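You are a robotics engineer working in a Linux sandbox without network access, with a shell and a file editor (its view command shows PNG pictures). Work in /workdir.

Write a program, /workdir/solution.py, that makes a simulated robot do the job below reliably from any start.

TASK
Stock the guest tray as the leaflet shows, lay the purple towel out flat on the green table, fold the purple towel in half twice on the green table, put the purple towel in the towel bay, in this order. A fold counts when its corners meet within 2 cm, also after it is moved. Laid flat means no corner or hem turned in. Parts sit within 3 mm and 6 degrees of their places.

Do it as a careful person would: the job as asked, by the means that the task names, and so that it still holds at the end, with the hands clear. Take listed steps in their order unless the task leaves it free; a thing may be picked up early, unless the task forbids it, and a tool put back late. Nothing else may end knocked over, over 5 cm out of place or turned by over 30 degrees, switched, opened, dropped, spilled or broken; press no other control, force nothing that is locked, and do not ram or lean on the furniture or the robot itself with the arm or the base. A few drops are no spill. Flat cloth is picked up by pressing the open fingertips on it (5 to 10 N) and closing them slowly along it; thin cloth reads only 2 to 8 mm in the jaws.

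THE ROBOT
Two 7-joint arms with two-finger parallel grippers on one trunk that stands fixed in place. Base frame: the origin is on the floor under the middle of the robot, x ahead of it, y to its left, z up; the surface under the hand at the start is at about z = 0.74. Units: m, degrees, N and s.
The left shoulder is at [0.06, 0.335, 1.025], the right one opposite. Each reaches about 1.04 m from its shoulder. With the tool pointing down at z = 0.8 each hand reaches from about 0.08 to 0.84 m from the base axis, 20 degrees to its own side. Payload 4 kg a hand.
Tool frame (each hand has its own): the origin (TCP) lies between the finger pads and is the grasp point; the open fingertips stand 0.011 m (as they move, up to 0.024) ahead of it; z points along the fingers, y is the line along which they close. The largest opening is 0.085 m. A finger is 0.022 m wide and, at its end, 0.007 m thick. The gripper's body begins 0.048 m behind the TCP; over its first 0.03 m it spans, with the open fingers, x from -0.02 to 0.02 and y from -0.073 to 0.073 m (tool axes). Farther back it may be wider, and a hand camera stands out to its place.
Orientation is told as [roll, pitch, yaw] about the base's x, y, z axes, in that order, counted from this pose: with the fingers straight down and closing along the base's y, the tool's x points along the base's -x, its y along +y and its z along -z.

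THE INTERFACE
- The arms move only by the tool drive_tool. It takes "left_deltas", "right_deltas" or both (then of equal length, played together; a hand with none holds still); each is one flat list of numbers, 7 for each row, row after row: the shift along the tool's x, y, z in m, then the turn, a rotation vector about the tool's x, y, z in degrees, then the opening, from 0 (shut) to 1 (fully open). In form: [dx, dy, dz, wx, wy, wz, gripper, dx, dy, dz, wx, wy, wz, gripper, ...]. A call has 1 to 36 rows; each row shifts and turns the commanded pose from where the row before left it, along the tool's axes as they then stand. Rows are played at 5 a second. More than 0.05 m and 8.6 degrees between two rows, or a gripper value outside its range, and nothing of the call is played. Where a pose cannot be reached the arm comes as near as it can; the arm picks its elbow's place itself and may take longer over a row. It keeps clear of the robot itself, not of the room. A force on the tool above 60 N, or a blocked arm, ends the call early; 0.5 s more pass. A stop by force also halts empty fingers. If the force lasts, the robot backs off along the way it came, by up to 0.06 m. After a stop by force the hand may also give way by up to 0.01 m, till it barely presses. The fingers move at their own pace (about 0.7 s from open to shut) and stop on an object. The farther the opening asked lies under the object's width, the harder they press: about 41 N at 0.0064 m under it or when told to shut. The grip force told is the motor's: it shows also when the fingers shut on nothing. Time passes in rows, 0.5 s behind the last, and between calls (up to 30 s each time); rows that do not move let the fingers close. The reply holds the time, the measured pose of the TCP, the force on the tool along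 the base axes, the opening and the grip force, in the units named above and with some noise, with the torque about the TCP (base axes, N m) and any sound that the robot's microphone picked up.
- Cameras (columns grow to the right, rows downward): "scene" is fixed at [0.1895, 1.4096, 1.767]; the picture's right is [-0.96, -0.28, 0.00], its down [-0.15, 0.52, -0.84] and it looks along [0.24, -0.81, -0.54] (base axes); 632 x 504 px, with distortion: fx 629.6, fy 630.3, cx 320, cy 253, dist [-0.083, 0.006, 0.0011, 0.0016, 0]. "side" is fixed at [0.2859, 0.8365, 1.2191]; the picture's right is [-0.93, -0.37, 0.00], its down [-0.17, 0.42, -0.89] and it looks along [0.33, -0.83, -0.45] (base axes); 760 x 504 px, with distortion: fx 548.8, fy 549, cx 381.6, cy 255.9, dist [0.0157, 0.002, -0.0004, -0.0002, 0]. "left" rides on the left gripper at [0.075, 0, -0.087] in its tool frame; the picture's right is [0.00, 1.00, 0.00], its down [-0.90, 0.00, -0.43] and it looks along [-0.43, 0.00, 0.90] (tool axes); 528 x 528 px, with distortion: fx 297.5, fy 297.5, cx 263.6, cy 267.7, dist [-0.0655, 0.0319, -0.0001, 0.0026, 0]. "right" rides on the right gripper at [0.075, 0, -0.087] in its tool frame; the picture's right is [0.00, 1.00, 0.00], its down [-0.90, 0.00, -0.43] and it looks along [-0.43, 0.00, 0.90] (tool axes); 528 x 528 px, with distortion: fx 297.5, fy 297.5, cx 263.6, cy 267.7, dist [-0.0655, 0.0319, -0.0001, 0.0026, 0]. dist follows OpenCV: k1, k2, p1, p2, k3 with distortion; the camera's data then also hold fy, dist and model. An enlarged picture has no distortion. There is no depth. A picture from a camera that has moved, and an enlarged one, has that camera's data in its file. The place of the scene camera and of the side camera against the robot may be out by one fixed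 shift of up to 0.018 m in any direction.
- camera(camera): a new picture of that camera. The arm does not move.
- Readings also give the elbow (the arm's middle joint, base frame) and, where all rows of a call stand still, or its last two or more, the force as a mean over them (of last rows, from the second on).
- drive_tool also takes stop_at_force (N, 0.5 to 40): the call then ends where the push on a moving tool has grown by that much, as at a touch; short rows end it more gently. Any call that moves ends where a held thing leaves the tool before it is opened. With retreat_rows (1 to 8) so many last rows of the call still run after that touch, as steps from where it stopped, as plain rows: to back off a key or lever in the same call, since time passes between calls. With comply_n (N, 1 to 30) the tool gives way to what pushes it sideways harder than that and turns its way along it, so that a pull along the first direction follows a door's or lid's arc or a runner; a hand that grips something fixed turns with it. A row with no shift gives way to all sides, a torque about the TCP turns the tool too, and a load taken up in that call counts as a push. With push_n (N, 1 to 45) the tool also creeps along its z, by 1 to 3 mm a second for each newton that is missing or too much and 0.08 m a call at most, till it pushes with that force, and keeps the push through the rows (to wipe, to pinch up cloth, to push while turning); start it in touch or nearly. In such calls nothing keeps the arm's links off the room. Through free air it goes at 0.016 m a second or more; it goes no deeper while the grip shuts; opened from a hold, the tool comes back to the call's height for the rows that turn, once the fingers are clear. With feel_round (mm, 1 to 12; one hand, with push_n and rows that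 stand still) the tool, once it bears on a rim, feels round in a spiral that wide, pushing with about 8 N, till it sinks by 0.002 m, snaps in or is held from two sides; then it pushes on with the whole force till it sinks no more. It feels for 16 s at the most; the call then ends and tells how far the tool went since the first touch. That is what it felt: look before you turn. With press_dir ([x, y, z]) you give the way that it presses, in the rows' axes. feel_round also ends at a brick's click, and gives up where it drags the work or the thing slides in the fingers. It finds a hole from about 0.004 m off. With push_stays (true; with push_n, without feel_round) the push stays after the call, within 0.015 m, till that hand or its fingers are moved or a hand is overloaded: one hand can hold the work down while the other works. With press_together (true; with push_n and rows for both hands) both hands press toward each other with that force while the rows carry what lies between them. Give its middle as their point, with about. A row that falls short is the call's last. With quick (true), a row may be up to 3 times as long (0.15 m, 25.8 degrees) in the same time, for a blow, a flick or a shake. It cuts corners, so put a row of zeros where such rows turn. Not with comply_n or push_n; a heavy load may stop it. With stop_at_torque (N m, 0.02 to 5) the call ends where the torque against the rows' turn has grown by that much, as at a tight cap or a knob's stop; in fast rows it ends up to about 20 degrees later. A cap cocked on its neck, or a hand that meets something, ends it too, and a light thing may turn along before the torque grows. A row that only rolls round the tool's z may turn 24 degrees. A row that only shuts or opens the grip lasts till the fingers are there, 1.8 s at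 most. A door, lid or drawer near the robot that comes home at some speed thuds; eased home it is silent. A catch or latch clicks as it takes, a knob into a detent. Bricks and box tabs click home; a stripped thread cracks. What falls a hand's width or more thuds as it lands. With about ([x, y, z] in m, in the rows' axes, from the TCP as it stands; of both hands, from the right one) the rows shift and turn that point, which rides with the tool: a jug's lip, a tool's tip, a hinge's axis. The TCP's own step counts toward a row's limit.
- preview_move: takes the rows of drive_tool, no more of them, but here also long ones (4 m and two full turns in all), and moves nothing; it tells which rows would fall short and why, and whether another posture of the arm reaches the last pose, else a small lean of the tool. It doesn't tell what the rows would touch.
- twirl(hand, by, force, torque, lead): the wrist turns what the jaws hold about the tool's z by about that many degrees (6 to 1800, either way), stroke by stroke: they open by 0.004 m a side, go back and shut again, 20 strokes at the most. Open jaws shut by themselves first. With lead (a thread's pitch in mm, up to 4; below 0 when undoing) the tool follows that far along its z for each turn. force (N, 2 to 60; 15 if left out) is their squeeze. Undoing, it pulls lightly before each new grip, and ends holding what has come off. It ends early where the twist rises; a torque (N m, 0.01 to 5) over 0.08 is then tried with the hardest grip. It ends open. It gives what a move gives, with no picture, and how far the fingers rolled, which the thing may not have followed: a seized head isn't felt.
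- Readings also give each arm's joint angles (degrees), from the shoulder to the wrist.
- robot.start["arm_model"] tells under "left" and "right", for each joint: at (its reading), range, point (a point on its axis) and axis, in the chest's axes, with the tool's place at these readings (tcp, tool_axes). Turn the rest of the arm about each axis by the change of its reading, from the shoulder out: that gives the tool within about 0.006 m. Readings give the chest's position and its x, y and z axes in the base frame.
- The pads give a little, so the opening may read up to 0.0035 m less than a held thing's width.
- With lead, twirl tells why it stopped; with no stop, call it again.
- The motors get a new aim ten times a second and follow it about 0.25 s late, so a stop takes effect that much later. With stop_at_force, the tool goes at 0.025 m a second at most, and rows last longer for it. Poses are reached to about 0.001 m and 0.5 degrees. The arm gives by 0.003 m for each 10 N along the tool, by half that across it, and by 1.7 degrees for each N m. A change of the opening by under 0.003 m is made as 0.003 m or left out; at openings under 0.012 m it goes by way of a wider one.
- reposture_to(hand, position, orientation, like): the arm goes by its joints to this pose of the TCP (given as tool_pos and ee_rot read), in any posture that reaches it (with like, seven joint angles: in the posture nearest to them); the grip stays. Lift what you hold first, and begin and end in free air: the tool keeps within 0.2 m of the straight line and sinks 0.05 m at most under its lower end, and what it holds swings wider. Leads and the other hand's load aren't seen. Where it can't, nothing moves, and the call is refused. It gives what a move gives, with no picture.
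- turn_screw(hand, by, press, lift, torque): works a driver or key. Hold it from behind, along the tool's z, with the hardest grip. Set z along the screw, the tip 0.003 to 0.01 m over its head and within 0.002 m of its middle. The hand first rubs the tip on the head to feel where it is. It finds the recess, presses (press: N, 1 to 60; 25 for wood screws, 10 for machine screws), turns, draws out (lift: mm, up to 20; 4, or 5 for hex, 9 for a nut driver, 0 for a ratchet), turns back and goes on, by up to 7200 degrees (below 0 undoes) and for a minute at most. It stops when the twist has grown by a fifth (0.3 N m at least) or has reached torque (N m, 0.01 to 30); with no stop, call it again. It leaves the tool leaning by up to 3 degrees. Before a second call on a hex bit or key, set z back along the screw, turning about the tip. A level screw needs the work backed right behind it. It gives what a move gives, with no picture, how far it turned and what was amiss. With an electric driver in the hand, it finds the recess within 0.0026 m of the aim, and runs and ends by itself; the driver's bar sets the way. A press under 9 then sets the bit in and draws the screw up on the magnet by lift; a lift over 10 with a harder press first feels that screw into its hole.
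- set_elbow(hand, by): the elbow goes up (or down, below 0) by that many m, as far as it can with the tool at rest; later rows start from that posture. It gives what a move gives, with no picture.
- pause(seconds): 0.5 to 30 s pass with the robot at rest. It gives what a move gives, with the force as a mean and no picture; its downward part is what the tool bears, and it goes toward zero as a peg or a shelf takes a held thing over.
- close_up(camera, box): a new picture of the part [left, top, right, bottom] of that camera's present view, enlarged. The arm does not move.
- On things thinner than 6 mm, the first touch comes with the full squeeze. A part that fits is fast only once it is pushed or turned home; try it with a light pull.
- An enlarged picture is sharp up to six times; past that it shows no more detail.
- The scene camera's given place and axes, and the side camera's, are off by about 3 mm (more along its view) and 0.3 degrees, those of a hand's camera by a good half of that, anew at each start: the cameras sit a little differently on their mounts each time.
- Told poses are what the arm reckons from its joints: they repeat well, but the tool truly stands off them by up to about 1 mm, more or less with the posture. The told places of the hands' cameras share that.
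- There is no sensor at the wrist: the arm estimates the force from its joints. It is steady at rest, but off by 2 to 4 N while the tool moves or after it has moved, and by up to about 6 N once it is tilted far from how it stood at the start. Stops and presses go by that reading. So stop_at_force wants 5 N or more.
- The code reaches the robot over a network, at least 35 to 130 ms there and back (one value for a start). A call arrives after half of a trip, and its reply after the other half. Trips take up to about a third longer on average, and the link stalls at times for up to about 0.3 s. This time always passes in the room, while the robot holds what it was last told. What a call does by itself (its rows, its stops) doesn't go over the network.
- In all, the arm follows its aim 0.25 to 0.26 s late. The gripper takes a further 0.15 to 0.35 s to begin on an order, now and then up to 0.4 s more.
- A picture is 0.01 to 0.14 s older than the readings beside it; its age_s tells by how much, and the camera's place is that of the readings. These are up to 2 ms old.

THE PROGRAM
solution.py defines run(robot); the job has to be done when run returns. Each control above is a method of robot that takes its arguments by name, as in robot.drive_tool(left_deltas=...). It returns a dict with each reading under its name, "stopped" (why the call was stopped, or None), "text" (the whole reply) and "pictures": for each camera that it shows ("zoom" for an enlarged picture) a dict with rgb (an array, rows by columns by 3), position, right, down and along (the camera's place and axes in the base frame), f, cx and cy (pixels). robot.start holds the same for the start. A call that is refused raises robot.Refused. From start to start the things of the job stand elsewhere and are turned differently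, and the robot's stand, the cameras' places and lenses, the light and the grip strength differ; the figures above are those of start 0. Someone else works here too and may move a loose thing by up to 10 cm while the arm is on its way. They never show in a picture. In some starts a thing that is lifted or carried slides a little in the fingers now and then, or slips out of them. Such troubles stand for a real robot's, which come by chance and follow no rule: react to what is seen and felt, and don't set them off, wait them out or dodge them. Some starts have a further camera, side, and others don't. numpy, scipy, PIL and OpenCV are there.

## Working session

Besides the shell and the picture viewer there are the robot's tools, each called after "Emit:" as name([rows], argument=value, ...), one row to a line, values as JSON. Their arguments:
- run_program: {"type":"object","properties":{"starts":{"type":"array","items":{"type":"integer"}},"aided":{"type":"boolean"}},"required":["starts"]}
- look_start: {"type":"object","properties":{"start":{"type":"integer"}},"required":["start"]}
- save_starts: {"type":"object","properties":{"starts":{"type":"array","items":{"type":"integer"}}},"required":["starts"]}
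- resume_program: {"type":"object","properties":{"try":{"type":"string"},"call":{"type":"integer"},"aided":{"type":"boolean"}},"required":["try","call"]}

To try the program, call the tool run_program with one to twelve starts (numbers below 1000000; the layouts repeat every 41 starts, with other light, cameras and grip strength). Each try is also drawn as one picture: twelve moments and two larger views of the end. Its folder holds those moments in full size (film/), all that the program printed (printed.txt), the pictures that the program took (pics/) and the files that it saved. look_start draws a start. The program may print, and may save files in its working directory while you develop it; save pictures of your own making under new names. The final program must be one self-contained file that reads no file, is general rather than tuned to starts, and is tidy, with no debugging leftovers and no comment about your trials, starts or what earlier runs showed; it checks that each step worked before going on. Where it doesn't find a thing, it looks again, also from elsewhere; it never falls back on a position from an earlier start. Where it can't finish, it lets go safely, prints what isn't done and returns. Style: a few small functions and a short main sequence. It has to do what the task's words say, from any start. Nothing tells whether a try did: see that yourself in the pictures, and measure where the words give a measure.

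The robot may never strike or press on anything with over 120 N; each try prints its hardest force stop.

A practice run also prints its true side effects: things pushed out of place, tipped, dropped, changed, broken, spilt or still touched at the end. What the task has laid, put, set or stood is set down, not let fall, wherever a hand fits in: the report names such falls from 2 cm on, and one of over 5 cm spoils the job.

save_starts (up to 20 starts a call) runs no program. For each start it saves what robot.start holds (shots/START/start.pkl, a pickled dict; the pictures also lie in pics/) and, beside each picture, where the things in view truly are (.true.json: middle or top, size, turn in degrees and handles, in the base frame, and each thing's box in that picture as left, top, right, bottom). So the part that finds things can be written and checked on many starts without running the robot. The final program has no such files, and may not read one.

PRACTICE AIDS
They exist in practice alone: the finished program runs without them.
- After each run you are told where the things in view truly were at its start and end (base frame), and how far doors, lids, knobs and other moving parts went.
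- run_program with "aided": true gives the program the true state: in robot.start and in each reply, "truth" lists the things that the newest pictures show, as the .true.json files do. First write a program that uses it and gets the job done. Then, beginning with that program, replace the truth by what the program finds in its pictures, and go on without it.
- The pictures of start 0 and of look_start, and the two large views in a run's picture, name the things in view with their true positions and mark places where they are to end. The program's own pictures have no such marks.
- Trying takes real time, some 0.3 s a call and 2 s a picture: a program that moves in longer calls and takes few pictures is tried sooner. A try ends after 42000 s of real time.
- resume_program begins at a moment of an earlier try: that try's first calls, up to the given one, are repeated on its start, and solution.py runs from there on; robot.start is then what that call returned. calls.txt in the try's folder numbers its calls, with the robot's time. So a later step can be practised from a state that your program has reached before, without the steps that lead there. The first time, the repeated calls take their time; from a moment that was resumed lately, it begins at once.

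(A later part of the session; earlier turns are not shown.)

View /workdir/view/a.png

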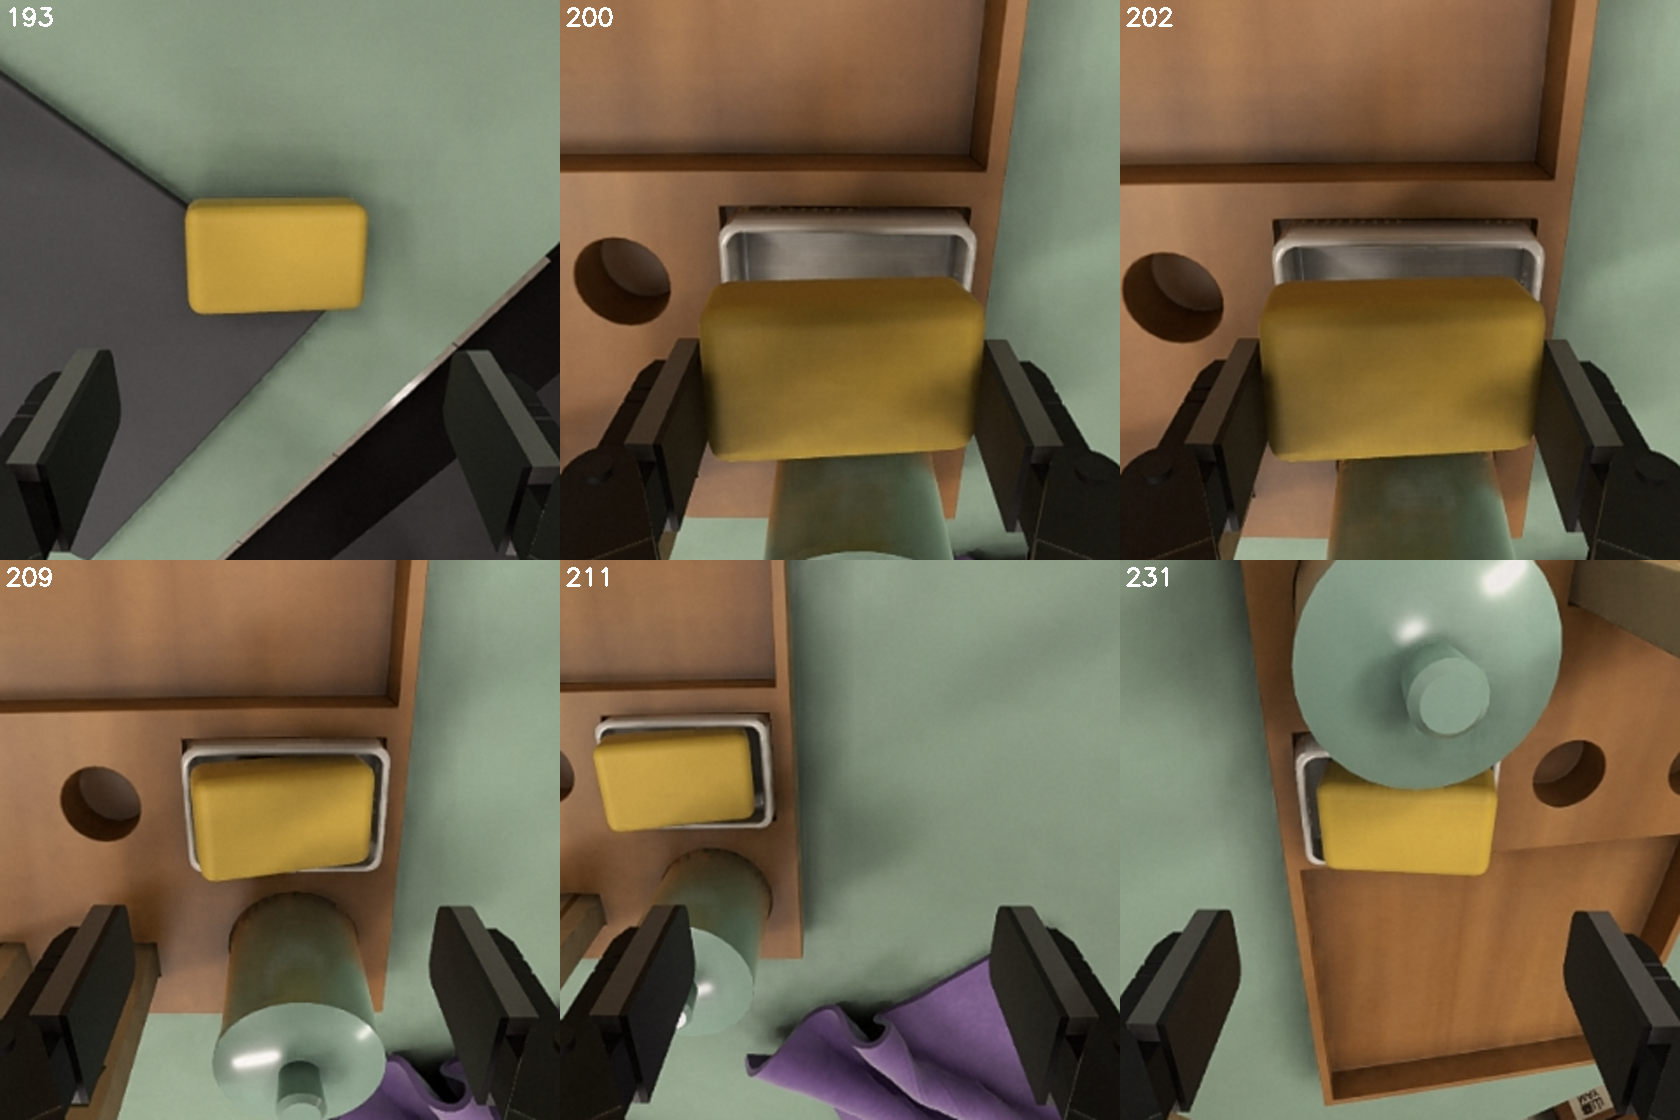

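```bash
cd /workdir; cat dev/r103.py; cat dev/r105.py; sed -n 110,235p src/e_scene.py; sed -n 160,184p runs/103_start1338/calls.txt
```

```text
import sys,pickle,numpy as np
sys.path.insert(0,'/workdir')
import solution as S
from solution import *
d=pickle.load(open('/workdir/runs/100_start1095/s014.pkl','rb'))
class R: start=d['latest']
def setup(tray,middle,yaw,leaflet=None):
    scene=Scene(Arms(R)); scene.tray.frame=pose((tray[0],tray[1],TABLE),turn(Z,tray[2]))
    scene.leaflet.frame=leaflet
    for p in scene.parts: p.frame,p.lost,p.seated=scene.seat(p),False,True
    c=np.array([(*middle,TABLE)])+np.array([(1,1,0),(-1,1,0),(-1,-1,0),(1,-1,0)])*0.079@turn(Z,yaw).T
    o=Outline(c,0.025,np.vstack([np.linspace(c[i],c[(i+1)%4],200) for i in range(4)]))
    pinch,onward,way=plan_stowing(scene,o,*PACKET_HOLDS[0]); h=pinch.hand
    h.aim=laying(pinch,o,pinch.edge-pinch.outward*pinch.flap,pinch.outward,STRAIGHT)[0][0]; h.yaw=h.unwound(h.aim); h.opening=0
    h.load,h.held=Thing('towel',S.PACKET),np.eye(4)
    return scene,h,way,pinch
def poses(h,a):
    for r in h.rows:
        a=a@pose(r[:3],Rotation.from_rotvec(r[3:6],degrees=True).as_matrix()); yield a
def boxes(scene):
    ob=Obstacles(scene); ob.blocks=[]
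    for p in scene.parts:
        if p.shape is BOX: ob.add(p.frame@pose(p.shape.middle),p.shape.size/2,0)
    return ob
def gap(ob,pts):
    return min(np.linalg.norm(np.maximum(abs(place(i,pts))-hf,0),axis=1).min() for i,hf,_ in ob.blocks)
SHEET=np.array([(x,y,z) for x in np.arange(-0.104,0.105,0.008) for y in (-0.02,0,0.02) for z in np.arange(0.02,0.141,0.008)])
if __name__=='__main__':
    scene,h,way,pinch=setup((0.686,-0.428,78),(0.45,-0.12),-17.5,pose((0.867,0.029,TABLE),turn(Z,-77)))
    a=h.aim.copy(); print(pinch.sense,np.round(a[:3,3],3),np.round(way[0][:3,3],3),np.round(yaw_and_lean(way[0])[1]))
    travel(scene,h,way[0]); ob=boxes(scene)
    for t in [*poses(h,a),*way]:
        print(np.round(t[:3,3],3),round(yaw_and_lean(t)[0]),'hand %.3f model %.3f sheet %.3f'%(gap(ob,place(t,hand_points(10))),gap(ob,place(t,S.PACKET.points)),gap(ob,place(t,SHEET))))
    print(S.PACKET.points.shape,S.PACKET.size)
from r103 import *
import re,glob,time
def frame(l):
    m=re.search(r'\[\s*(\S+)\s+(\S+)\s+(\S+?)\s*\] yaw (\S+)',l[l.index(']')+1:]); return float(m[1])/1000,float(m[2])/1000,float(m[4])
cases={}
for f in sorted(glob.glob('/workdir/runs/0[6-9]*/log.txt')):
    look=tray=leaf=None
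    for l in open(f):
        try:
            if 'TOWEL look' in l: look=np.array(eval(re.search(r'\[\[.*\]\]',l)[0]))/1000
            elif ' tray ' in l and 'yaw' in l: tray=frame(l)
            elif '] leaflet' in l and 'yaw' in l: leaf=frame(l)
        except Exception: pass
        if 'stow options' in l and look is not None and tray:
            cases[int(f.split('start')[1].split('/')[0])%41]=(tray,look.mean(0),heading(np.r_[look[0]+look[3]-look[1]-look[2],0]),leaf and pose((leaf[0],leaf[1],TABLE),turn(Z,leaf[2]))); break
cases[99]=((0.686,-0.428,78),(0.4295,-0.113),3.2,pose((0.867,0.029,TABLE),turn(Z,-77)))
OLD=NEW=S.PACKET
for k,c in sorted(cases.items()):
    out=[]
    for shape in (NEW,):
        S.PACKET=shape; scene,h,way,pinch=setup(*c); a=h.aim.copy(); t0=time.time(); travel(scene,h,way[0]); t0=time.time()-t0
        ob=boxes(scene); P=[*poses(h,a)]
        out.append('rows %2d top %.3f hand %3d sheet %3d span %.3f bend %3d wind %4d t%.1f'%(len(h.rows),max(t[2,3] for t in P),*(1000*min(gap(ob,place(t,p)) for t in P+way) for p in(hand_points(10),SHEET)),max(h.posture(t)[1] for t in P),max(h.posture(t)[2] for t in P),max(abs(h.posture(t)[4]) for t in P),t0))
    if int(out[0].split()[7])<25 or int(out[0].split()[11])>105: print('%2d yaw %4d'%(k,c[0][2]),' | '.join(out),flush=True)
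print(len(cases),'cases')

    def settle_in(self):
        """Take a known posture, calibrate both cameras and find everything."""
        for hand, spot in zip(self.arms.hands, LOOKOUTS[0]):
            hand.reposture(self.lookout(hand, spot))
        shots = self.tour()
        for hand, taken in shots.items():
            self.mounts[hand] = camera_mount(taken)
            table = np.median([View(*shot, self.mounts[hand]).table_colour() for shot in taken], axis=0)
            self.balances[hand] = np.array([0.6, 0.75, 0.66]) / table
        self.survey(shots)
        self.holders = [Thing('holder', HOLDER, part.frame) for part in self.parts if part.shape is BOX and not part.lost]

    def survey(self, shots):
        """Find everything in the pictures of a tour."""
        views = [View(*shot, self.mounts[hand], self.balances[hand]) for hand in shots for shot in shots[hand]]
        self.map_table(views)
        for thing in (self.tray, self.board):
            self.update(thing, views)
        if self.leaflet.lost:
            self.find_leaflet(views)
        for part in sorted(self.parts, key=lambda part: part.lost):
            if part.seated:
                part.frame = pose(self.seat(part)[:3, 3], part.frame[:3, :3])
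            else:
                self.update(part, views)

    def seat(self, part):
        return self.tray.frame @ pose(np.array(part.seat) / 1000)

    @property
    def bay(self):
        return self.tray.frame @ pose(np.array([*BAY, 5]) / 1000)

    def map_table(self, views):
        """Renew, where these views show it, the maps of the table top, its bare parts and the towel."""
        seen = np.any([view.sees(GRID) for view in views], axis=0)
        green = overhead(views, [view.coloured(TABLE_COLOUR) for view in views], GRID) > 0.3
        purple = overhead(views, [view.coloured(TOWEL_COLOUR) for view in views], GRID + 0.01 * Z) > 0.4
        if not self.table.any():
            hull = cv2.convexHull(cv2.findNonZero(np.uint8(largest(green))))
            self.table = cv2.fillConvexPoly(np.uint8(self.table), hull, 1) > 0
        self.bare = np.where(seen, green, self.bare) & self.table
        self.towel = largest(np.where(seen, purple, self.towel) & self.table)

    def find_leaflet(self, views):
        """Its foot is a line of its width, facing the robot, behind which the map of the table turns white."""
        white = overhead(views, [view.coloured(LEAFLET.colour) for view in views], GRID)
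        foot = (np.outer(np.linspace(-0.5, 0.5, 43), X) - Y / 2) * LEAFLET.size
        middles, best = GRID[::2, ::2][(self.table & (GRID[..., 0] > 0.55))[::2, ::2]], (0, None)
        for yaw in range(-130, -49, 2):
            behind, before = (on_grid(white, middles[:, None] + (foot + Y * by) @ turn(Z, yaw).T) for by in (0.009, -0.009))
            step = (behind - before).mean(1)
            best = max(best, (step.max(), pose(middles[step.argmax()], turn(Z, yaw))), key=by_score)
        note('leaflet', round(best[0], 2), best[1] is not None and show(best[1]))  #dev
        if best[0] > LIKELY:
            self.leaflet.frame, self.leaflet.lost = match(LEAFLET, [best[1]], views, 0.008, LEVEL)[1], False

    def others(self, part):
        """The parts that this one must not be taken for."""
        return [other for other in self.parts
                if other is not part and not other.lost and {other.shape, part.shape} != {DISH, SOAP}]

    def sightings(self, thing, views):
        """Matches for the tray or the board: first where it was, then farther off."""
        shape = thing.shape
        if thing.frame is None:
            yield max(search(shape, views, self.table, np.eye(3), TABLE, LEVEL, 3), key=by_score, default=(0, None))
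        else:
            views = [view.without(part for part in self.parts if part.seated) for view in views]
            yield match(shape, [thing.frame], views, 0.01, LEVEL)
            yield match(shape, rocked(shape, thing.frame, np.outer(range(-45, 46, 5), Z)), views, 0.13, LEVEL)

    def whereabouts(self, part):
        """For each cell of the table, how readily the part is believed to be there (0 to 1)."""
        odds = ndimage.binary_dilation(self.table, iterations=3) & ~self.leaflet.covers(GRID)
        odds = odds & (np.minimum(*(away_from(hand.shoulder) for hand in self.arms.hands)) < 0.88)
        if part.fell_at is not None:
            odds = odds * (0.75 + 0.25 / (1 + (away_from(part.fell_at) / 0.22) ** 4))
        for spot in part.missed_at:
            odds = odds * np.where(away_from(spot) < 0.03, 0.88, 1)
        return np.float32(odds)

    def find_part(self, part, views):
        """The best match for a part. Its score favours the place where the part was, and the likelier attitudes."""
        shape, others, zone = part.shape, self.others(part), self.whereabouts(part)
        shun = [other.middle for other in others]

        def weighed(score, frame):
            return frame is not None and score * on_grid(zone, place(frame, shape.middle)[None])[0], frame

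        best = 0, None
        if not part.lost:
            score, frame = match(shape.lit(part.frame), [part.frame], views, 0.012, LOOSE, shun)
            best = score * (1.25 if score > 0.55 else 1), frame
        if shape is LID and part.fell_at is not None:
            score, frame = match(shape, [self.seat(part) @ pose(Z * rise) for rise in (0, 0.005)], views, 0.015, LOOSE)
            best = max(best, weighed(0.9 * score * (score > 0.62), frame), key=by_score)
        views = [view.without(others) for view in views]
        for odds, tips, floor in attitudes(shape):
            if best[0] < min(SURE, 0.82 * odds):
                found = zip(*(search(shape, views, zone ** 4, tip, TABLE + floor, LOOSE, 8, shun) for tip in tips))
                score, frame = best_of(max((weighed(*each) for each in rivals), key=by_score) for rivals in found)
                best = max(best, (odds * score, frame), key=by_score)
        return best

    def update(self, thing, views):
        """Find a thing in these views. One that is out of their sight stays as it was known."""
        if thing.frame is not None and not thing.lost:
            points = place(thing.frame, thing.shape.points)
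            if max(view.sees(points).mean() for view in views) < 0.7:
                return
        score, frame = self.find_part(thing, views) if isinstance(thing, Part) else best_of(self.sightings(thing, views))
        note('update', thing.name, round(score, 2), frame is not None and show(frame))  #dev
        thing.lost = score < LIKELY
        if not thing.lost:
            thing.frame = by_print(thing.shape, frame, views) if lies(frame) else frame


def largest(mask, weights=1):
    labels, _ = ndimage.label(ndimage.binary_opening(mask))
    return labels == 1 + np.argmax(np.bincount(labels.ravel(), (mask * weights).ravel(), minlength=2)[1:])
160 333.0 s drive_tool
161 333.1 s camera
162 334.2 s drive_tool
163 337.2 s drive_tool
164 338.6 s drive_tool
165 346.5 s drive_tool
166 347.7 s drive_tool
167 347.8 s camera
168 349.0 s drive_tool
169 349.1 s camera
170 350.1 s drive_tool
171 350.9 s drive_tool
172 353.3 s drive_tool
173 355.1 s drive_tool
174 356.5 s drive_tool
175 357.7 s drive_tool
176 357.8 s camera
177 359.0 s drive_tool
178 359.1 s camera
179 360.5 s drive_tool
180 361.7 s drive_tool
181 369.1 s drive_tool
182 371.5 s drive_tool
183 373.9 s drive_tool
184 374.0 s camera
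```

```bash
cd /workdir; cat src/d_vision.py; cat src/b_motion.py
```

```text
# ---------------------------------------------------------------- pictures

CAMERA_MOUNT, CAMERA_AXIS = np.array([0.075, 0, -0.087]), np.array([-0.43, 0, 0.9])
FAINT_EDGE = 0.005
SURE, LIKELY = 0.74, 0.42  # match scores
by_score = itemgetter(0)
CELL = 0.004
GRID = np.array([[(x, y, TABLE) for y in np.arange(-0.92, 0.8, CELL)] for x in np.arange(0.16, 1.08, CELL)])


class View:
    """An undistorted picture from a hand camera, with a mask of where the gripper is not."""

    def __init__(self, picture, tool, width, mount, balance=1):
        lens = np.array([[picture['f'], 0, picture['cx']], [0, picture.get('fy', picture['f']), picture['cy']], [0, 0, 1]])
        distortion = np.array(picture.get('dist', [0.0] * 5))
        self.rgb = cv2.undistort(np.float32(picture['rgb'][..., :3] / 255 * balance), lens, distortion)
        self.position = place(tool, mount)
        self.matrix = lens @ np.array([picture['right'], picture['down'], picture['along']])
        self.free = np.ones(self.rgb.shape[:2], np.uint8)
        for block in hand_blocks(width)[:10]:
            corners = np.array(list(itertools.product(*block.T)))
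            self.fill(self.free, place(tool, corners), 0)
        self.free = cv2.erode(self.free, np.ones((5, 5), np.uint8), borderValue=0)

    def depth(self, points):
        return (points - self.position) @ self.matrix[2]

    def project(self, points):
        scaled = (points - self.position) @ self.matrix.T
        return scaled[..., :2] / np.maximum(scaled[..., 2:], 0.004)

    def pixels_per_metre(self, point):
        return np.linalg.norm(np.cross(self.matrix[0], self.matrix[2])) / max(self.depth(point), 0.05)

    def on_level(self, pixels, height):
        """Where the rays through these pixels meet a level plane."""
        rays = np.insert(np.asarray(pixels, float), 2, 1, axis=-1) @ np.linalg.inv(self.matrix).T
        return self.position + rays * (height - self.position[2]) / np.minimum(rays[..., 2:], -1e-3)

    def fill(self, image, points, value):
        cv2.fillConvexPoly(image, cv2.convexHull(np.int32(np.round(self.project(points)))), value)

    def sees(self, points):
        return sample(self.free, self.project(points), cv2.INTER_NEAREST) > 0

    def without(self, things):
        """The same view with the outlines of these things masked out."""
        view = copy.copy(self)
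        view.free = self.free.copy()
        for thing in things:
            for solid in thing.shape.solids:
                grown = solid + 0.002 * unit(solid - solid.mean(0))
                self.fill(view.free, place(thing.frame, grown), 0)
        view.edges = self.edges * view.free
        return view

    def table_colour(self):
        pixels = np.argwhere(self.free[::6, ::6])[:, ::-1] * 6
        x, y, _ = self.on_level(pixels, TABLE).T
        colours = self.rgb[pixels[:, 1], pixels[:, 0]][(x > 0.3) & (x < 0.85) & (abs(y) < 0.65)]
        greenness = np.log(colours[:, 1] / (np.maximum(colours[:, 0], colours[:, 2]) + 0.02) + 0.02)
        return np.median(colours[greenness > np.percentile(greenness, 65)], axis=0)

    def coloured(self, colour):
        """The mask of the pixels within a colour range."""
        (low, high), saturation, value = colour
        hue, s, v = np.moveaxis(self.hsv, -1, 0)
        return np.float32(((hue - low) % 360 <= high - low) & (s >= saturation[0]) & (s <= saturation[1])
                          & (v >= value[0]) & (v <= value[1])) * self.free

    @cached_property
    def hsv(self):
        return cv2.cvtColor(cv2.GaussianBlur(self.rgb, (0, 0), 1.0), cv2.COLOR_RGB2HSV)

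    @cached_property
    def tones(self):
        """Brightness and two colour differences; the colours weigh more, as shadows lack them."""
        mix = np.float32([[0.33, 0.34, 0.33], [1.5, -1.5, 0], [0.75, 0.75, -1.5]])
        return cv2.GaussianBlur(np.sqrt(self.rgb + 0.02) @ mix.T, (0, 0), 0.7)

    @cached_property
    def edges(self):
        """How much each pixel looks like an edge, for eight directions of its normal."""
        across, down = (cv2.Sobel(self.tones, cv2.CV_32F, *order, scale=1 / 8) for order in ((1, 0), (0, 1)))
        total = (across ** 2 + down ** 2).sum(-1)
        maps = []
        for angle in np.float32(np.arange(8) * np.pi / 8):
            power = ((across * np.cos(angle) + down * np.sin(angle)) ** 2).sum(-1)
            maps.append(cv2.GaussianBlur((power / (total + FAINT_EDGE ** 2)) ** 2, (0, 0), 0.8) * self.free)
        return np.array(maps)


def sample(image, pixels, method=cv2.INTER_LINEAR):
    grid = np.float32(pixels).reshape(-1, pixels.shape[-2] if pixels.ndim > 2 else 1, 2)
    return cv2.remap(image, grid, None, method).reshape(pixels.shape[:-1] + image.shape[2:])


def on_grid(image, points):
    """The values of a map of the table under these points."""
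    return sample(np.float32(image), (points - GRID[0, 0])[..., 1::-1] / CELL)


def away_from(point):
    """How far each cell of the table is from the vertical through a point."""
    return np.linalg.norm(flat(GRID - point), axis=-1)


def along_loop(view, corners):
    """Points on a closed line, evenly spaced in and around the picture, and its outward normals there."""
    sides = np.roll(corners, -1, axis=0) - corners
    pieces = 1 + int(abs(sides).max() / 0.02)
    corners = np.vstack([*(corners[:, None] + sides[:, None] * np.arange(pieces)[:, None] / pieces), corners[0]])
    pixels = view.project(corners)
    near = np.clip(pixels, -150, np.array(view.free.shape[::-1]) + 150)
    run = np.concatenate([[0], np.cumsum(np.linalg.norm(np.diff(near, axis=0), axis=1) + 1e-6)])
    count = int(np.clip(run[-1] / 3, 8, 200))
    side, part = np.divmod(np.interp((np.arange(count) + 0.5) * run[-1] / count, run, np.arange(len(run))), 1)
    side, sense = np.int32(side), np.sign(cv2.contourArea(np.float32(pixels), True))
    normals = unit(np.diff(pixels, axis=0)[side, ::-1] * (sense, -sense))
    return corners[side] + part[:, None] * np.diff(corners, axis=0)[side], normals


def outline(shape, frame, view):
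    """The edges of a shape in a view: points, picture normals and whether each lies on a rim."""
    found, covers = [], []
    for solid in sorted((place(frame, solid) for solid in shape.solids), key=lambda s: distance(s.mean(0), view.position)):
        pixels = np.float32(view.project(solid))
        hull = cv2.convexHull(pixels, returnPoints=False)[:, 0]
        points, normals = along_loop(view, solid[hull])
        shown = np.array([all(cv2.pointPolygonTest(cover, tuple(pixel), True) < -1 for cover in covers)
                          for pixel in view.project(points)])
        found.append((points[shown], normals[shown], np.zeros(shown.sum(), bool)))
        covers.append(pixels[hull])
    if unit(view.position - place(frame, 2 * shape.middle)) @ frame[:3, 2] > 0.15:
        for rim in shape.rims:
            points, normals = along_loop(view, place(frame, rim))
            found.append((points, normals, np.ones(len(points), bool)))
    return [np.concatenate(column) for column in zip(*found)]


def nearest_edges(view, pixels, normals, on_rim, reach):
    """How far along each normal the picture's edge lies, in pixels, and how clear it is (0 to 1)."""
    steps = np.arange(-reach - 1, reach + 1.1, 0.5)
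    lines = pixels[:, None] + normals[:, None] * steps[:, None]
    sideways = normals[:, None, ::-1] * (1, -1)
    profile = sum(sample(view.tones, lines + sideways * side) for side in (-1, 0, 1)) / 3
    slope = profile[:, 2:] - profile[:, :-2]
    strength = np.where(on_rim[:, None], np.maximum(slope[..., 0], 0), np.linalg.norm(slope, axis=-1))
    before, here, after, steps = strength[:, :-2], strength[:, 1:-1], strength[:, 2:], steps[2:-2]
    clarity = here / (here + 3 * FAINT_EDGE) * (here >= before) * (here > after)
    best = np.arange(len(pixels)), np.argmax(clarity * np.exp(-0.5 * (steps / reach) ** 2), axis=1)
    bend = np.minimum(before + after - 2 * here, -1e-9)[best]
    return steps[best[1]] + np.clip(0.25 * (before - after)[best] / bend, -0.25, 0.25), clarity[best] ** 2


def refine(shape, frame, views, slack, axes=np.eye(3)):
    """Fit a shape's edges to the pictures. Slack: how far it may shift (mm) and turn on each axis."""
    scaled = np.kron(np.eye(2), axes) / np.concatenate([np.array(slack[:3]) / 1000, np.radians(slack[3:])])
    stiffness, change = scaled @ scaled.T, np.zeros(6)
    for reach in (4, 3, 3, 2, 2, 1.5, 1.5):
        middle = place(frame, shape.middle)
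        system, pull = stiffness, -stiffness @ change
        for view in views:
            points, normals, on_rim = outline(shape, frame, view)
            pixels = view.project(points)
            offsets, weights = nearest_edges(view, pixels, normals, on_rim, reach)
            weights *= view.sees(points) / (1 + (2.5 * offsets / reach) ** 2) ** 2
            gain = (normals @ view.matrix[:2] - (normals * pixels).sum(1)[:, None] * view.matrix[2]) / view.depth(points)[:, None]
            gain = np.hstack([gain, np.cross(points - middle, gain)])
            system, pull = system + gain.T @ (gain * weights[:, None]), pull + gain.T @ (offsets * weights)
        step = np.linalg.solve(system, pull)
        change += step
        frame = pose(middle + step[:3], turn(np.degrees(step[3:]))) @ pose(-middle) @ frame
    return frame


def likeness(shape, frame, layers, shifts):
    """How well the pictures show the shape's edges and colour (0 to 1), for each shift of it."""
    edge, tint, weight = 0, 0, np.full(len(shifts), 1e-9)
    middle = place(frame, shape.middle)
    for view, edges, colour in layers:
        if view.depth(middle) < 0.03:
            continue
        points, normals, on_rim = outline(shape, frame, view)
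        enough = min(0.6, 100 / len(points))
        stride = 1 + len(points) // 110 if len(shifts) > 1 else 1
        points, normals, on_rim = points[::stride], normals[::stride], on_rim[::stride]
        pixels = np.clip(np.round(view.project(points + shifts[:, None])), 0, np.array(colour.shape[::-1]) - 1)
        columns, rows = np.moveaxis(np.int32(pixels), -1, 0)
        directions = np.int32(np.round(np.arctan2(normals[:, 1], normals[:, 0]) / np.pi * 8)) % 8
        seen = view.free[rows, columns].mean(1)
        trust = seen ** 2 / view.depth(middle)
        edge = edge + trust * edges[directions, rows, columns].mean(1) / np.maximum(seen, enough)
        inner = view.project((points + 0.35 * (middle - points))[::2] + shifts[:, None])
        filled = sample(colour, inner).mean(1) / np.maximum(sample(view.free, inner).mean(1), 0.05)
        tint, weight = tint + trust * np.minimum(filled / 0.6, 1), weight + trust
    return edge * (0.2 + 0.8 * tint / weight) / weight


def sweep(shape, guesses, views, radius, pitch, shun=()):
    """Slide each guess over a level grid; (score, pose) for the best place of each, best first."""
    steps = np.arange(-round(radius / pitch), round(radius / pitch) + 1) * pitch
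    shifts = np.array([(x, y, 0) for x in steps for y in steps])
    layers = []
    for view in views:
        blur = np.ones((1 + 2 * int(0.6 * pitch * view.pixels_per_metre(guesses[0][:3, 3])),) * 2, np.uint8)
        layers.append((view, np.array([cv2.dilate(edges, blur) for edges in view.edges]), view.coloured(shape.colour)))
    found = []
    for guess in guesses:
        scores = likeness(shape, guess, layers, shifts)
        for other in shun:
            scores[np.linalg.norm(place(guess, shape.middle) + shifts - other, axis=1) < 0.022] = 0
        found.append((scores.max(), moved(guess, shifts[scores.argmax()])))
    return sorted(found, key=by_score, reverse=True)


def rocked(shape, frame, turns):
    """The pose turned about the shape's middle by each of these rotation vectors."""
    middle = place(frame, shape.middle)
    return [pose(middle, turn(by)) @ pose(-middle) @ frame for by in turns]


def match(shape, guesses, views, radius, slack, shun=(), axes=np.eye(3)):
    """The score and pose of the best fit within a radius of one of the guesses."""
    coarse = min(shape.size.max() / 30, radius / 3)
    fine = min(coarse / 2.3, 2.5 / max(view.pixels_per_metre(guesses[0][:3, 3]) for view in views))
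    rough = [frame for _, frame in sweep(shape, guesses, views, radius, coarse, shun)[:4]]
    if min(slack[3:5]) > 5:
        rough += rocked(shape, rough[0], [turn(Z, yaw) @ X * tilt for tilt in (8, 16) for yaw in range(0, 360, 45)])
    close = [frame for _, frame in sweep(shape, rough, views, 1.9 * coarse, fine, shun)[:4]]
    fitted = [refine(shape, frame, views, slack, axes) for frame in close]
    return sweep(shape, fitted, views, 0, 1e-4, shun)[0]


def contrast(view, frame, points, plain, normals):
    """How much whiter points on a part are than plain ones near them, and how squarely the view faces them."""
    whiteness = np.log(view.rgb.min(-1) + 0.05)
    points, plain = place(frame, points), place(frame, plain)
    facing = (unit(view.position - points) * (normals @ frame[:3, :3].T)).sum(-1) * view.sees(points) * view.sees(plain)
    return (sample(whiteness, view.project(points)) - sample(whiteness, view.project(plain))).mean(0), facing.mean(0)


def label_fit(shape, frame, view):
    """A bottle's lettering against the view, for each degree of spin from this pose: the misfit and the correlation.

    A label out of sight has a middling misfit.
    """
    angles = np.arange(360)
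    normals = np.array([turn(Z, angle) @ -Y for angle in angles])
    band = 0.015 * normals + Z * np.arange(0.042, 0.0505, 0.001)[:, None, None]
    ink, facing = contrast(view, frame, band, band * (1, 1, 0.5) + 0.032 * Z, normals)
    ink, weights = np.clip(ink, 0, 0.4), np.maximum(unit(facing) - 0.02, 0) ** 2
    lettering = np.interp(angles - angles[:, None], range(-65, 66, 5), np.array(list(shape.label), int) / 30, period=360)
    printed, seen = (unit((each - (each @ weights)[..., None] / (weights.sum() + 1e-9)) * weights ** 0.5)
                     for each in (lettering, ink))
    return (lettering - ink) ** 2 @ weights + 2e-5 * lettering @ unit(facing), printed @ seen


def label_aspect(frame, view):
    """How many degrees round the bottle it is from its label to the camera."""
    return angle_between(flat(view.position - frame[:3, 3]), -frame[:3, 1])


def label_spin(shape, frame, views):
    """By how many degrees a bottle has spun from this pose; None if its lettering is not to be seen about there."""
    spins = np.arange(-12, 13)
    facing = [view for view in views if label_aspect(frame, view) < 65]
    correlations = np.array([label_fit(shape, frame, view)[1][spins] for view in facing])
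    if facing: note('label spin', spins[correlations.sum(0).argmax()], np.round(correlations.max(1), 2), [round(label_aspect(frame, view)) for view in views])  #dev
    return spins[correlations.sum(0).argmax()] if facing and correlations.max() > 0.5 else None


def label_belies(shape, frame, views):
    """Whether the views show that a bottle is turned otherwise than in this pose."""
    spin = label_spin(shape, frame, views)
    return min(label_aspect(frame, view) for view in views) < 55 if spin is None else abs(spin) > 4


def by_print(shape, frame, views):
    """The pose, turned end for end if it is a toothbrush box's and the white bristles in its print lie above its middle."""
    if shape is not BOX:
        return frame
    if DEV.get('blind'): return frame  #dev
    normals = np.array([Y, -Y])
    above = np.array([(x, 0, z) for x in (-0.002, 0, 0.002) for z in np.arange(0.084, 0.096, 0.002)])[:, None] + 0.009 * normals
    seen = [contrast(view, frame, above, above * (1, 1, -1) + 0.16 * Z, normals) for view in views]
    whiter = sum((whiteness - 0.12) @ np.maximum(facing - 0.1, 0) for whiteness, facing in seen)
    note('print', round(whiter, 3))  #dev
    return frame @ pose(0.16 * Z, turn(Y, 180)) if whiter > 0.005 else frame


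def overhead(views, images, points):
    """The mean of some picture-sized images at these points, over the views that show them."""
    total = sum(sample(image, view.project(points)) for view, image in zip(views, images))
    return total / np.maximum(sum(view.sees(points) * 1.0 for view in views), 1)


def candidates(shape, views, height, zone):
    """Points at this height where the shape's colour goes with edges that cross each other, likeliest first."""
    points, spread = flat(GRID) + Z * height, shape.size.max() / CELL / 2.7
    density = seen = 0
    for view in views:
        evidence = cv2.blur(np.dstack(view.edges), (5, 5)) * view.coloured(shape.colour)[..., None]
        by_direction = cv2.GaussianBlur(sample(evidence, view.project(points)) * zone[..., None], (0, 0), spread)
        density += np.minimum(by_direction[..., :4], by_direction[..., 4:]).sum(-1)
        seen += cv2.GaussianBlur(np.float32(view.sees(points)), (0, 0), spread)
    density /= np.maximum(seen, 1)
    peaks = (density == ndimage.maximum_filter(density, int(1.5 * spread))) & (density > 0.04 * density.max())
    return points[peaks][np.argsort(-density[peaks])]


def resting(shape, rotation, point, floor):
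    """The pose in which the shape, so turned, lies on a floor with its middle over a point."""
    frame = pose(flat(point), rotation) @ pose(-shape.middle)
    return moved(frame, Z * (floor - place(frame, shape.points)[:, 2].min()))


def best_of(matches):
    """The first match that is beyond doubt, or else the best one."""
    best = 0, None
    for score, frame in matches:
        best = (score, frame) if score > best[0] else best
        if score > SURE:
            break
    return best


def search(shape, views, zone, tip, floor, slack, tries, shun=()):
    """Matches for a shape that rests on a floor within a zone, tipped by a given rotation."""
    shape, size = shape.lit(tip), shape.size.max()
    upright = abs(tip[2, 2]) > 0.99
    yaws = np.arange(0, (shape.symmetry or 1) if upright else 360, 7.5 if size > 0.1 else 15)
    height = place(resting(shape, tip, Z, floor), shape.middle)[2]
    for point in candidates(shape, views, height, zone)[:tries]:
        near = [view for view in views if view.sees(point + flat(shape.points)).any()]
        guesses = [resting(shape, turn(Z, yaw) @ tip, point, floor) for yaw in yaws]
        yield match(shape, guesses, near, min(0.6 * size, 0.03 + 0.35 * size), slack, shun) if near else (0, None)


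def camera_mount(shots):
    """Where a hand camera really sits on its hand, from how it shows the open fingertips."""
    picture, tool, _ = shots[-1]
    brightest = np.max([shot[0]['rgb'] for shot in shots], axis=0)
    view = View({**picture, 'rgb': np.clip(brightest, 85, 150)}, tool, JAWS, CAMERA_MOUNT)
    view.free[:] = 1
    guesses = [moved(tool, Z * height) for height in np.arange(-0.005, 0.0051, 0.001)]
    fitted = refine(PADS, sweep(PADS, guesses, [view], 0.006, 0.0004)[0][1], [view], (3, 3, 3, 0.05, 0.05, 0.05))
    return CAMERA_MOUNT - place(inverse(tool), fitted[:3, 3])

# ---------------------------------------------------------------- moving the arms

UPPER_ARM, FOREARM, WRIST_TO_TOOL = 0.421, 0.314, 0.3095


def tip_ahead(width):
    """How far the fingertips stand ahead of the tool point at this opening."""
    return 0.024 - 0.013 * (width / JAWS) ** 2


class Hand:
    """One arm: the pose that it was last sent to, and the rows that wait to be played."""

    def __init__(self, arms, name, side):
        self.arms, self.name, self.side = arms, name, side
        self.shoulder = np.array([0.06, 0.335 * side, 1.025])
        self.opening = min(self.reading('width'), JAWS)
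        self.load = self.held = None  # the part in the jaws, and its pose in the tool's frame
        self.resume()

    @property
    def other(self):
        return self.arms.hands[self.side > 0]

    def reading(self, what):
        return self.arms.latest[f'{self.name}_{what}']

    def measured(self):
        rotation = Rotation.from_euler('xyz', self.reading('ee_rot'), degrees=True).as_matrix()
        return pose(self.reading('tool_pos'), rotation @ DOWN)

    def holds(self):
        return self.reading('grip_force') > 5 and self.reading('width') > self.opening + 0.001

    def resume(self):
        """Carry on from where the arm really is."""
        self.rows, self.aim = [], self.measured()
        self.yaw = self.unwound(self.aim, self.reading('joint angles')[6])

    def wrist_and_elbow(self, tool):
        """Where they are from the shoulder at this pose, with the elbow up."""
        arm = tool[:3, 3] - WRIST_TO_TOOL * tool[:3, 2] - self.shoulder
        along = min((arm @ arm + UPPER_ARM ** 2 - FOREARM ** 2) / (2 * np.linalg.norm(arm)), UPPER_ARM)
        return arm, unit(arm) * along + unit(Z - unit(arm) * unit(arm)[2]) * np.sqrt(UPPER_ARM ** 2 - along ** 2)

    def posture(self, tool):
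        """Bearing, span, wrist bend, forearm roll and wrist winding at this pose, with the elbow up."""
        arm, elbow = self.wrist_and_elbow(tool)
        hinge = np.cross(tool[:3, 2], arm - elbow) @ tool[:3, :3]
        winding = nearest_turn(self.side * (90 - heading(hinge)), 15)
        roll = angle_between(tool[:3, :3] @ hinge, np.cross(arm, Z))
        return heading(arm), np.linalg.norm(arm), angle_between(arm - elbow, tool[:3, 2]), roll, winding

    def unwound(self, tool, winding=15):
        """The yaw of a pose, counted so that the wrist is wound about this much there."""
        bearing, *_, exact = self.posture(tool)
        return nearest_turn(yaw_and_lean(tool)[0], bearing + 180 - self.side * nearest_turn(exact, winding))

    def reaches(self, tool):
        _, span, bend, roll, winding = self.posture(tool)
        return 0.275 < span < 0.72 and 18 < bend < 110 and roll < 85 and -158 < winding < 178

    def path(self, start, yaw, goal, stride, rows=1):
        """Evenly spaced poses from start (at this unwound yaw) to goal, and the yaw at the end."""
        end = self.unwound(goal)
        if abs(nearest_turn(end, yaw) - yaw) < 5:
            end = nearest_turn(end, yaw)
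        lean, last_lean = yaw_and_lean(start)[1], yaw_and_lean(goal)[1]
        turning = np.hypot(end - yaw, distance(lean, last_lean)) * 1.06
        count = int(max(rows, np.ceil(distance(start[:3, 3], goal[:3, 3]) / stride), np.ceil(turning / 8)))
        return [tool_pose(start[:3, 3] + (goal[:3, 3] - start[:3, 3]) * t, yaw + (end - yaw) * t,
                          lean + (last_lean - lean) * t) for t in np.arange(1, count + 1) / count], end

    def step(self, goal, opening=None):
        """Queue one row."""
        change = inverse(self.aim) @ goal
        self.opening = self.opening if opening is None else float(np.clip(opening, 0, JAWS))
        self.rows.append([*change[:3, 3], *rotvec(change[:3, :3]), self.opening / JAWS])
        self.aim = goal

    def go(self, goal, opening=None, stride=0.045, rows=1):
        """Queue a straight move."""
        poses, self.yaw = self.path(self.aim, self.yaw, goal, stride, rows)
        for each in poses:
            self.step(each, opening)
        return self

    def shift(self, by, opening=None, stride=0.045):
        return self.go(moved(self.aim, by), opening, stride)

    def grip(self, opening):
        self.step(self.aim, opening)
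        self.play()

    def usual_joints(self, tool):
        """Roughly the joint angles at this pose, with the elbow up."""
        bearing, _, bend, _, winding = self.posture(tool)
        return np.array([-bearing, 20, 0, 80, 0, bend, winding])

    def reposture(self, tool):
        """Go to a pose by the joints, ending with the elbow up."""
        angles = Rotation.from_matrix(tool[:3, :3] @ DOWN).as_euler('xyz', degrees=True)
        self.arms.call('reposture_to', hand=self.name, position=tool[:3, 3].tolist(), orientation=angles.tolist(),
                       like=self.usual_joints(tool).tolist())
        self.resume()

    def untwist(self):
        """Go back to the usual posture if the shoulder or the wrist has flipped over. This takes free air all round."""
        if abs(self.reading('joint angles') - self.usual_joints(self.aim))[:6].max() > 100:
            note('UNTWIST', self.name, self.reading('joint angles'))  #dev
            with suppress(Trouble):
                self.reposture(self.aim)

    def play(self, **options):
        return self.arms.play(**options)

    def arrive(self):
        """Run the queued rows, and raise the elbow again if it has sunk on the way."""
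        self.play()
        sunk = self.shoulder[2] + self.wrist_and_elbow(self.aim)[1][2] - self.reading('elbow')[2]
        if sunk > 0.035:
            note('elbow', self.name, round(sunk, 3), self.reading('joint angles'))  #dev
            with suppress(Trouble):
                self.arms.call('set_elbow', hand=self.name, by=float(sunk))
            self.resume()
            note('   ->', self.reading('joint angles'))  #dev


class Arms:
    """Plays the queued rows of both hands together and keeps the newest readings."""

    def __init__(self, robot):
        self.robot, self.latest = robot, robot.start
        self.left, self.right = self.hands = Hand(self, 'left', 1), Hand(self, 'right', -1)

    def call(self, control, **arguments):
        try:
            reply = getattr(self.robot, control)(**arguments)
        except self.robot.Refused as refusal:
            for hand in self.hands:
                hand.resume()
            raise Trouble(f'{control} was refused: {refusal}') from refusal
        self.latest = reply if 'left_tool_pos' in reply else self.latest
        return reply

    def play(self, **options):
        """Run the queued rows. With options the tool may feel its way; tells why it stopped."""
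        inject(self, options)  #dev
        movers = [hand for hand in self.hands if hand.rows]
        stopped = None
        while not stopped and any(hand.rows for hand in movers):
            count = min(36, max(len(hand.rows) for hand in movers))
            deltas = {}
            for hand in movers:
                rows = (hand.rows + [[0] * 6 + [hand.opening / JAWS]] * count)[:count]
                deltas[f'{hand.name}_deltas'] = [float(value) for row in rows for value in row]
                hand.rows = hand.rows[count:]
            stopped = self.call('drive_tool', **deltas, **options)['stopped']
        for hand in movers:
            error = inverse(hand.aim) @ hand.measured()
            if not options and (np.linalg.norm(error[:3, 3]) > 0.012 or np.linalg.norm(rotvec(error[:3, :3])) > 5):
                stopped = stopped or f'the {hand.name} hand fell short'
            hand.resume()
        if stopped and 'force on the tool changed' not in stopped and 'feel_round' not in options: note('stopped:', stopped, [l for l in self.latest['text'].split('\n') if 'reach' in l])  #dev
        if stopped and not options:
            raise Trouble(stopped)
        return stopped
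```

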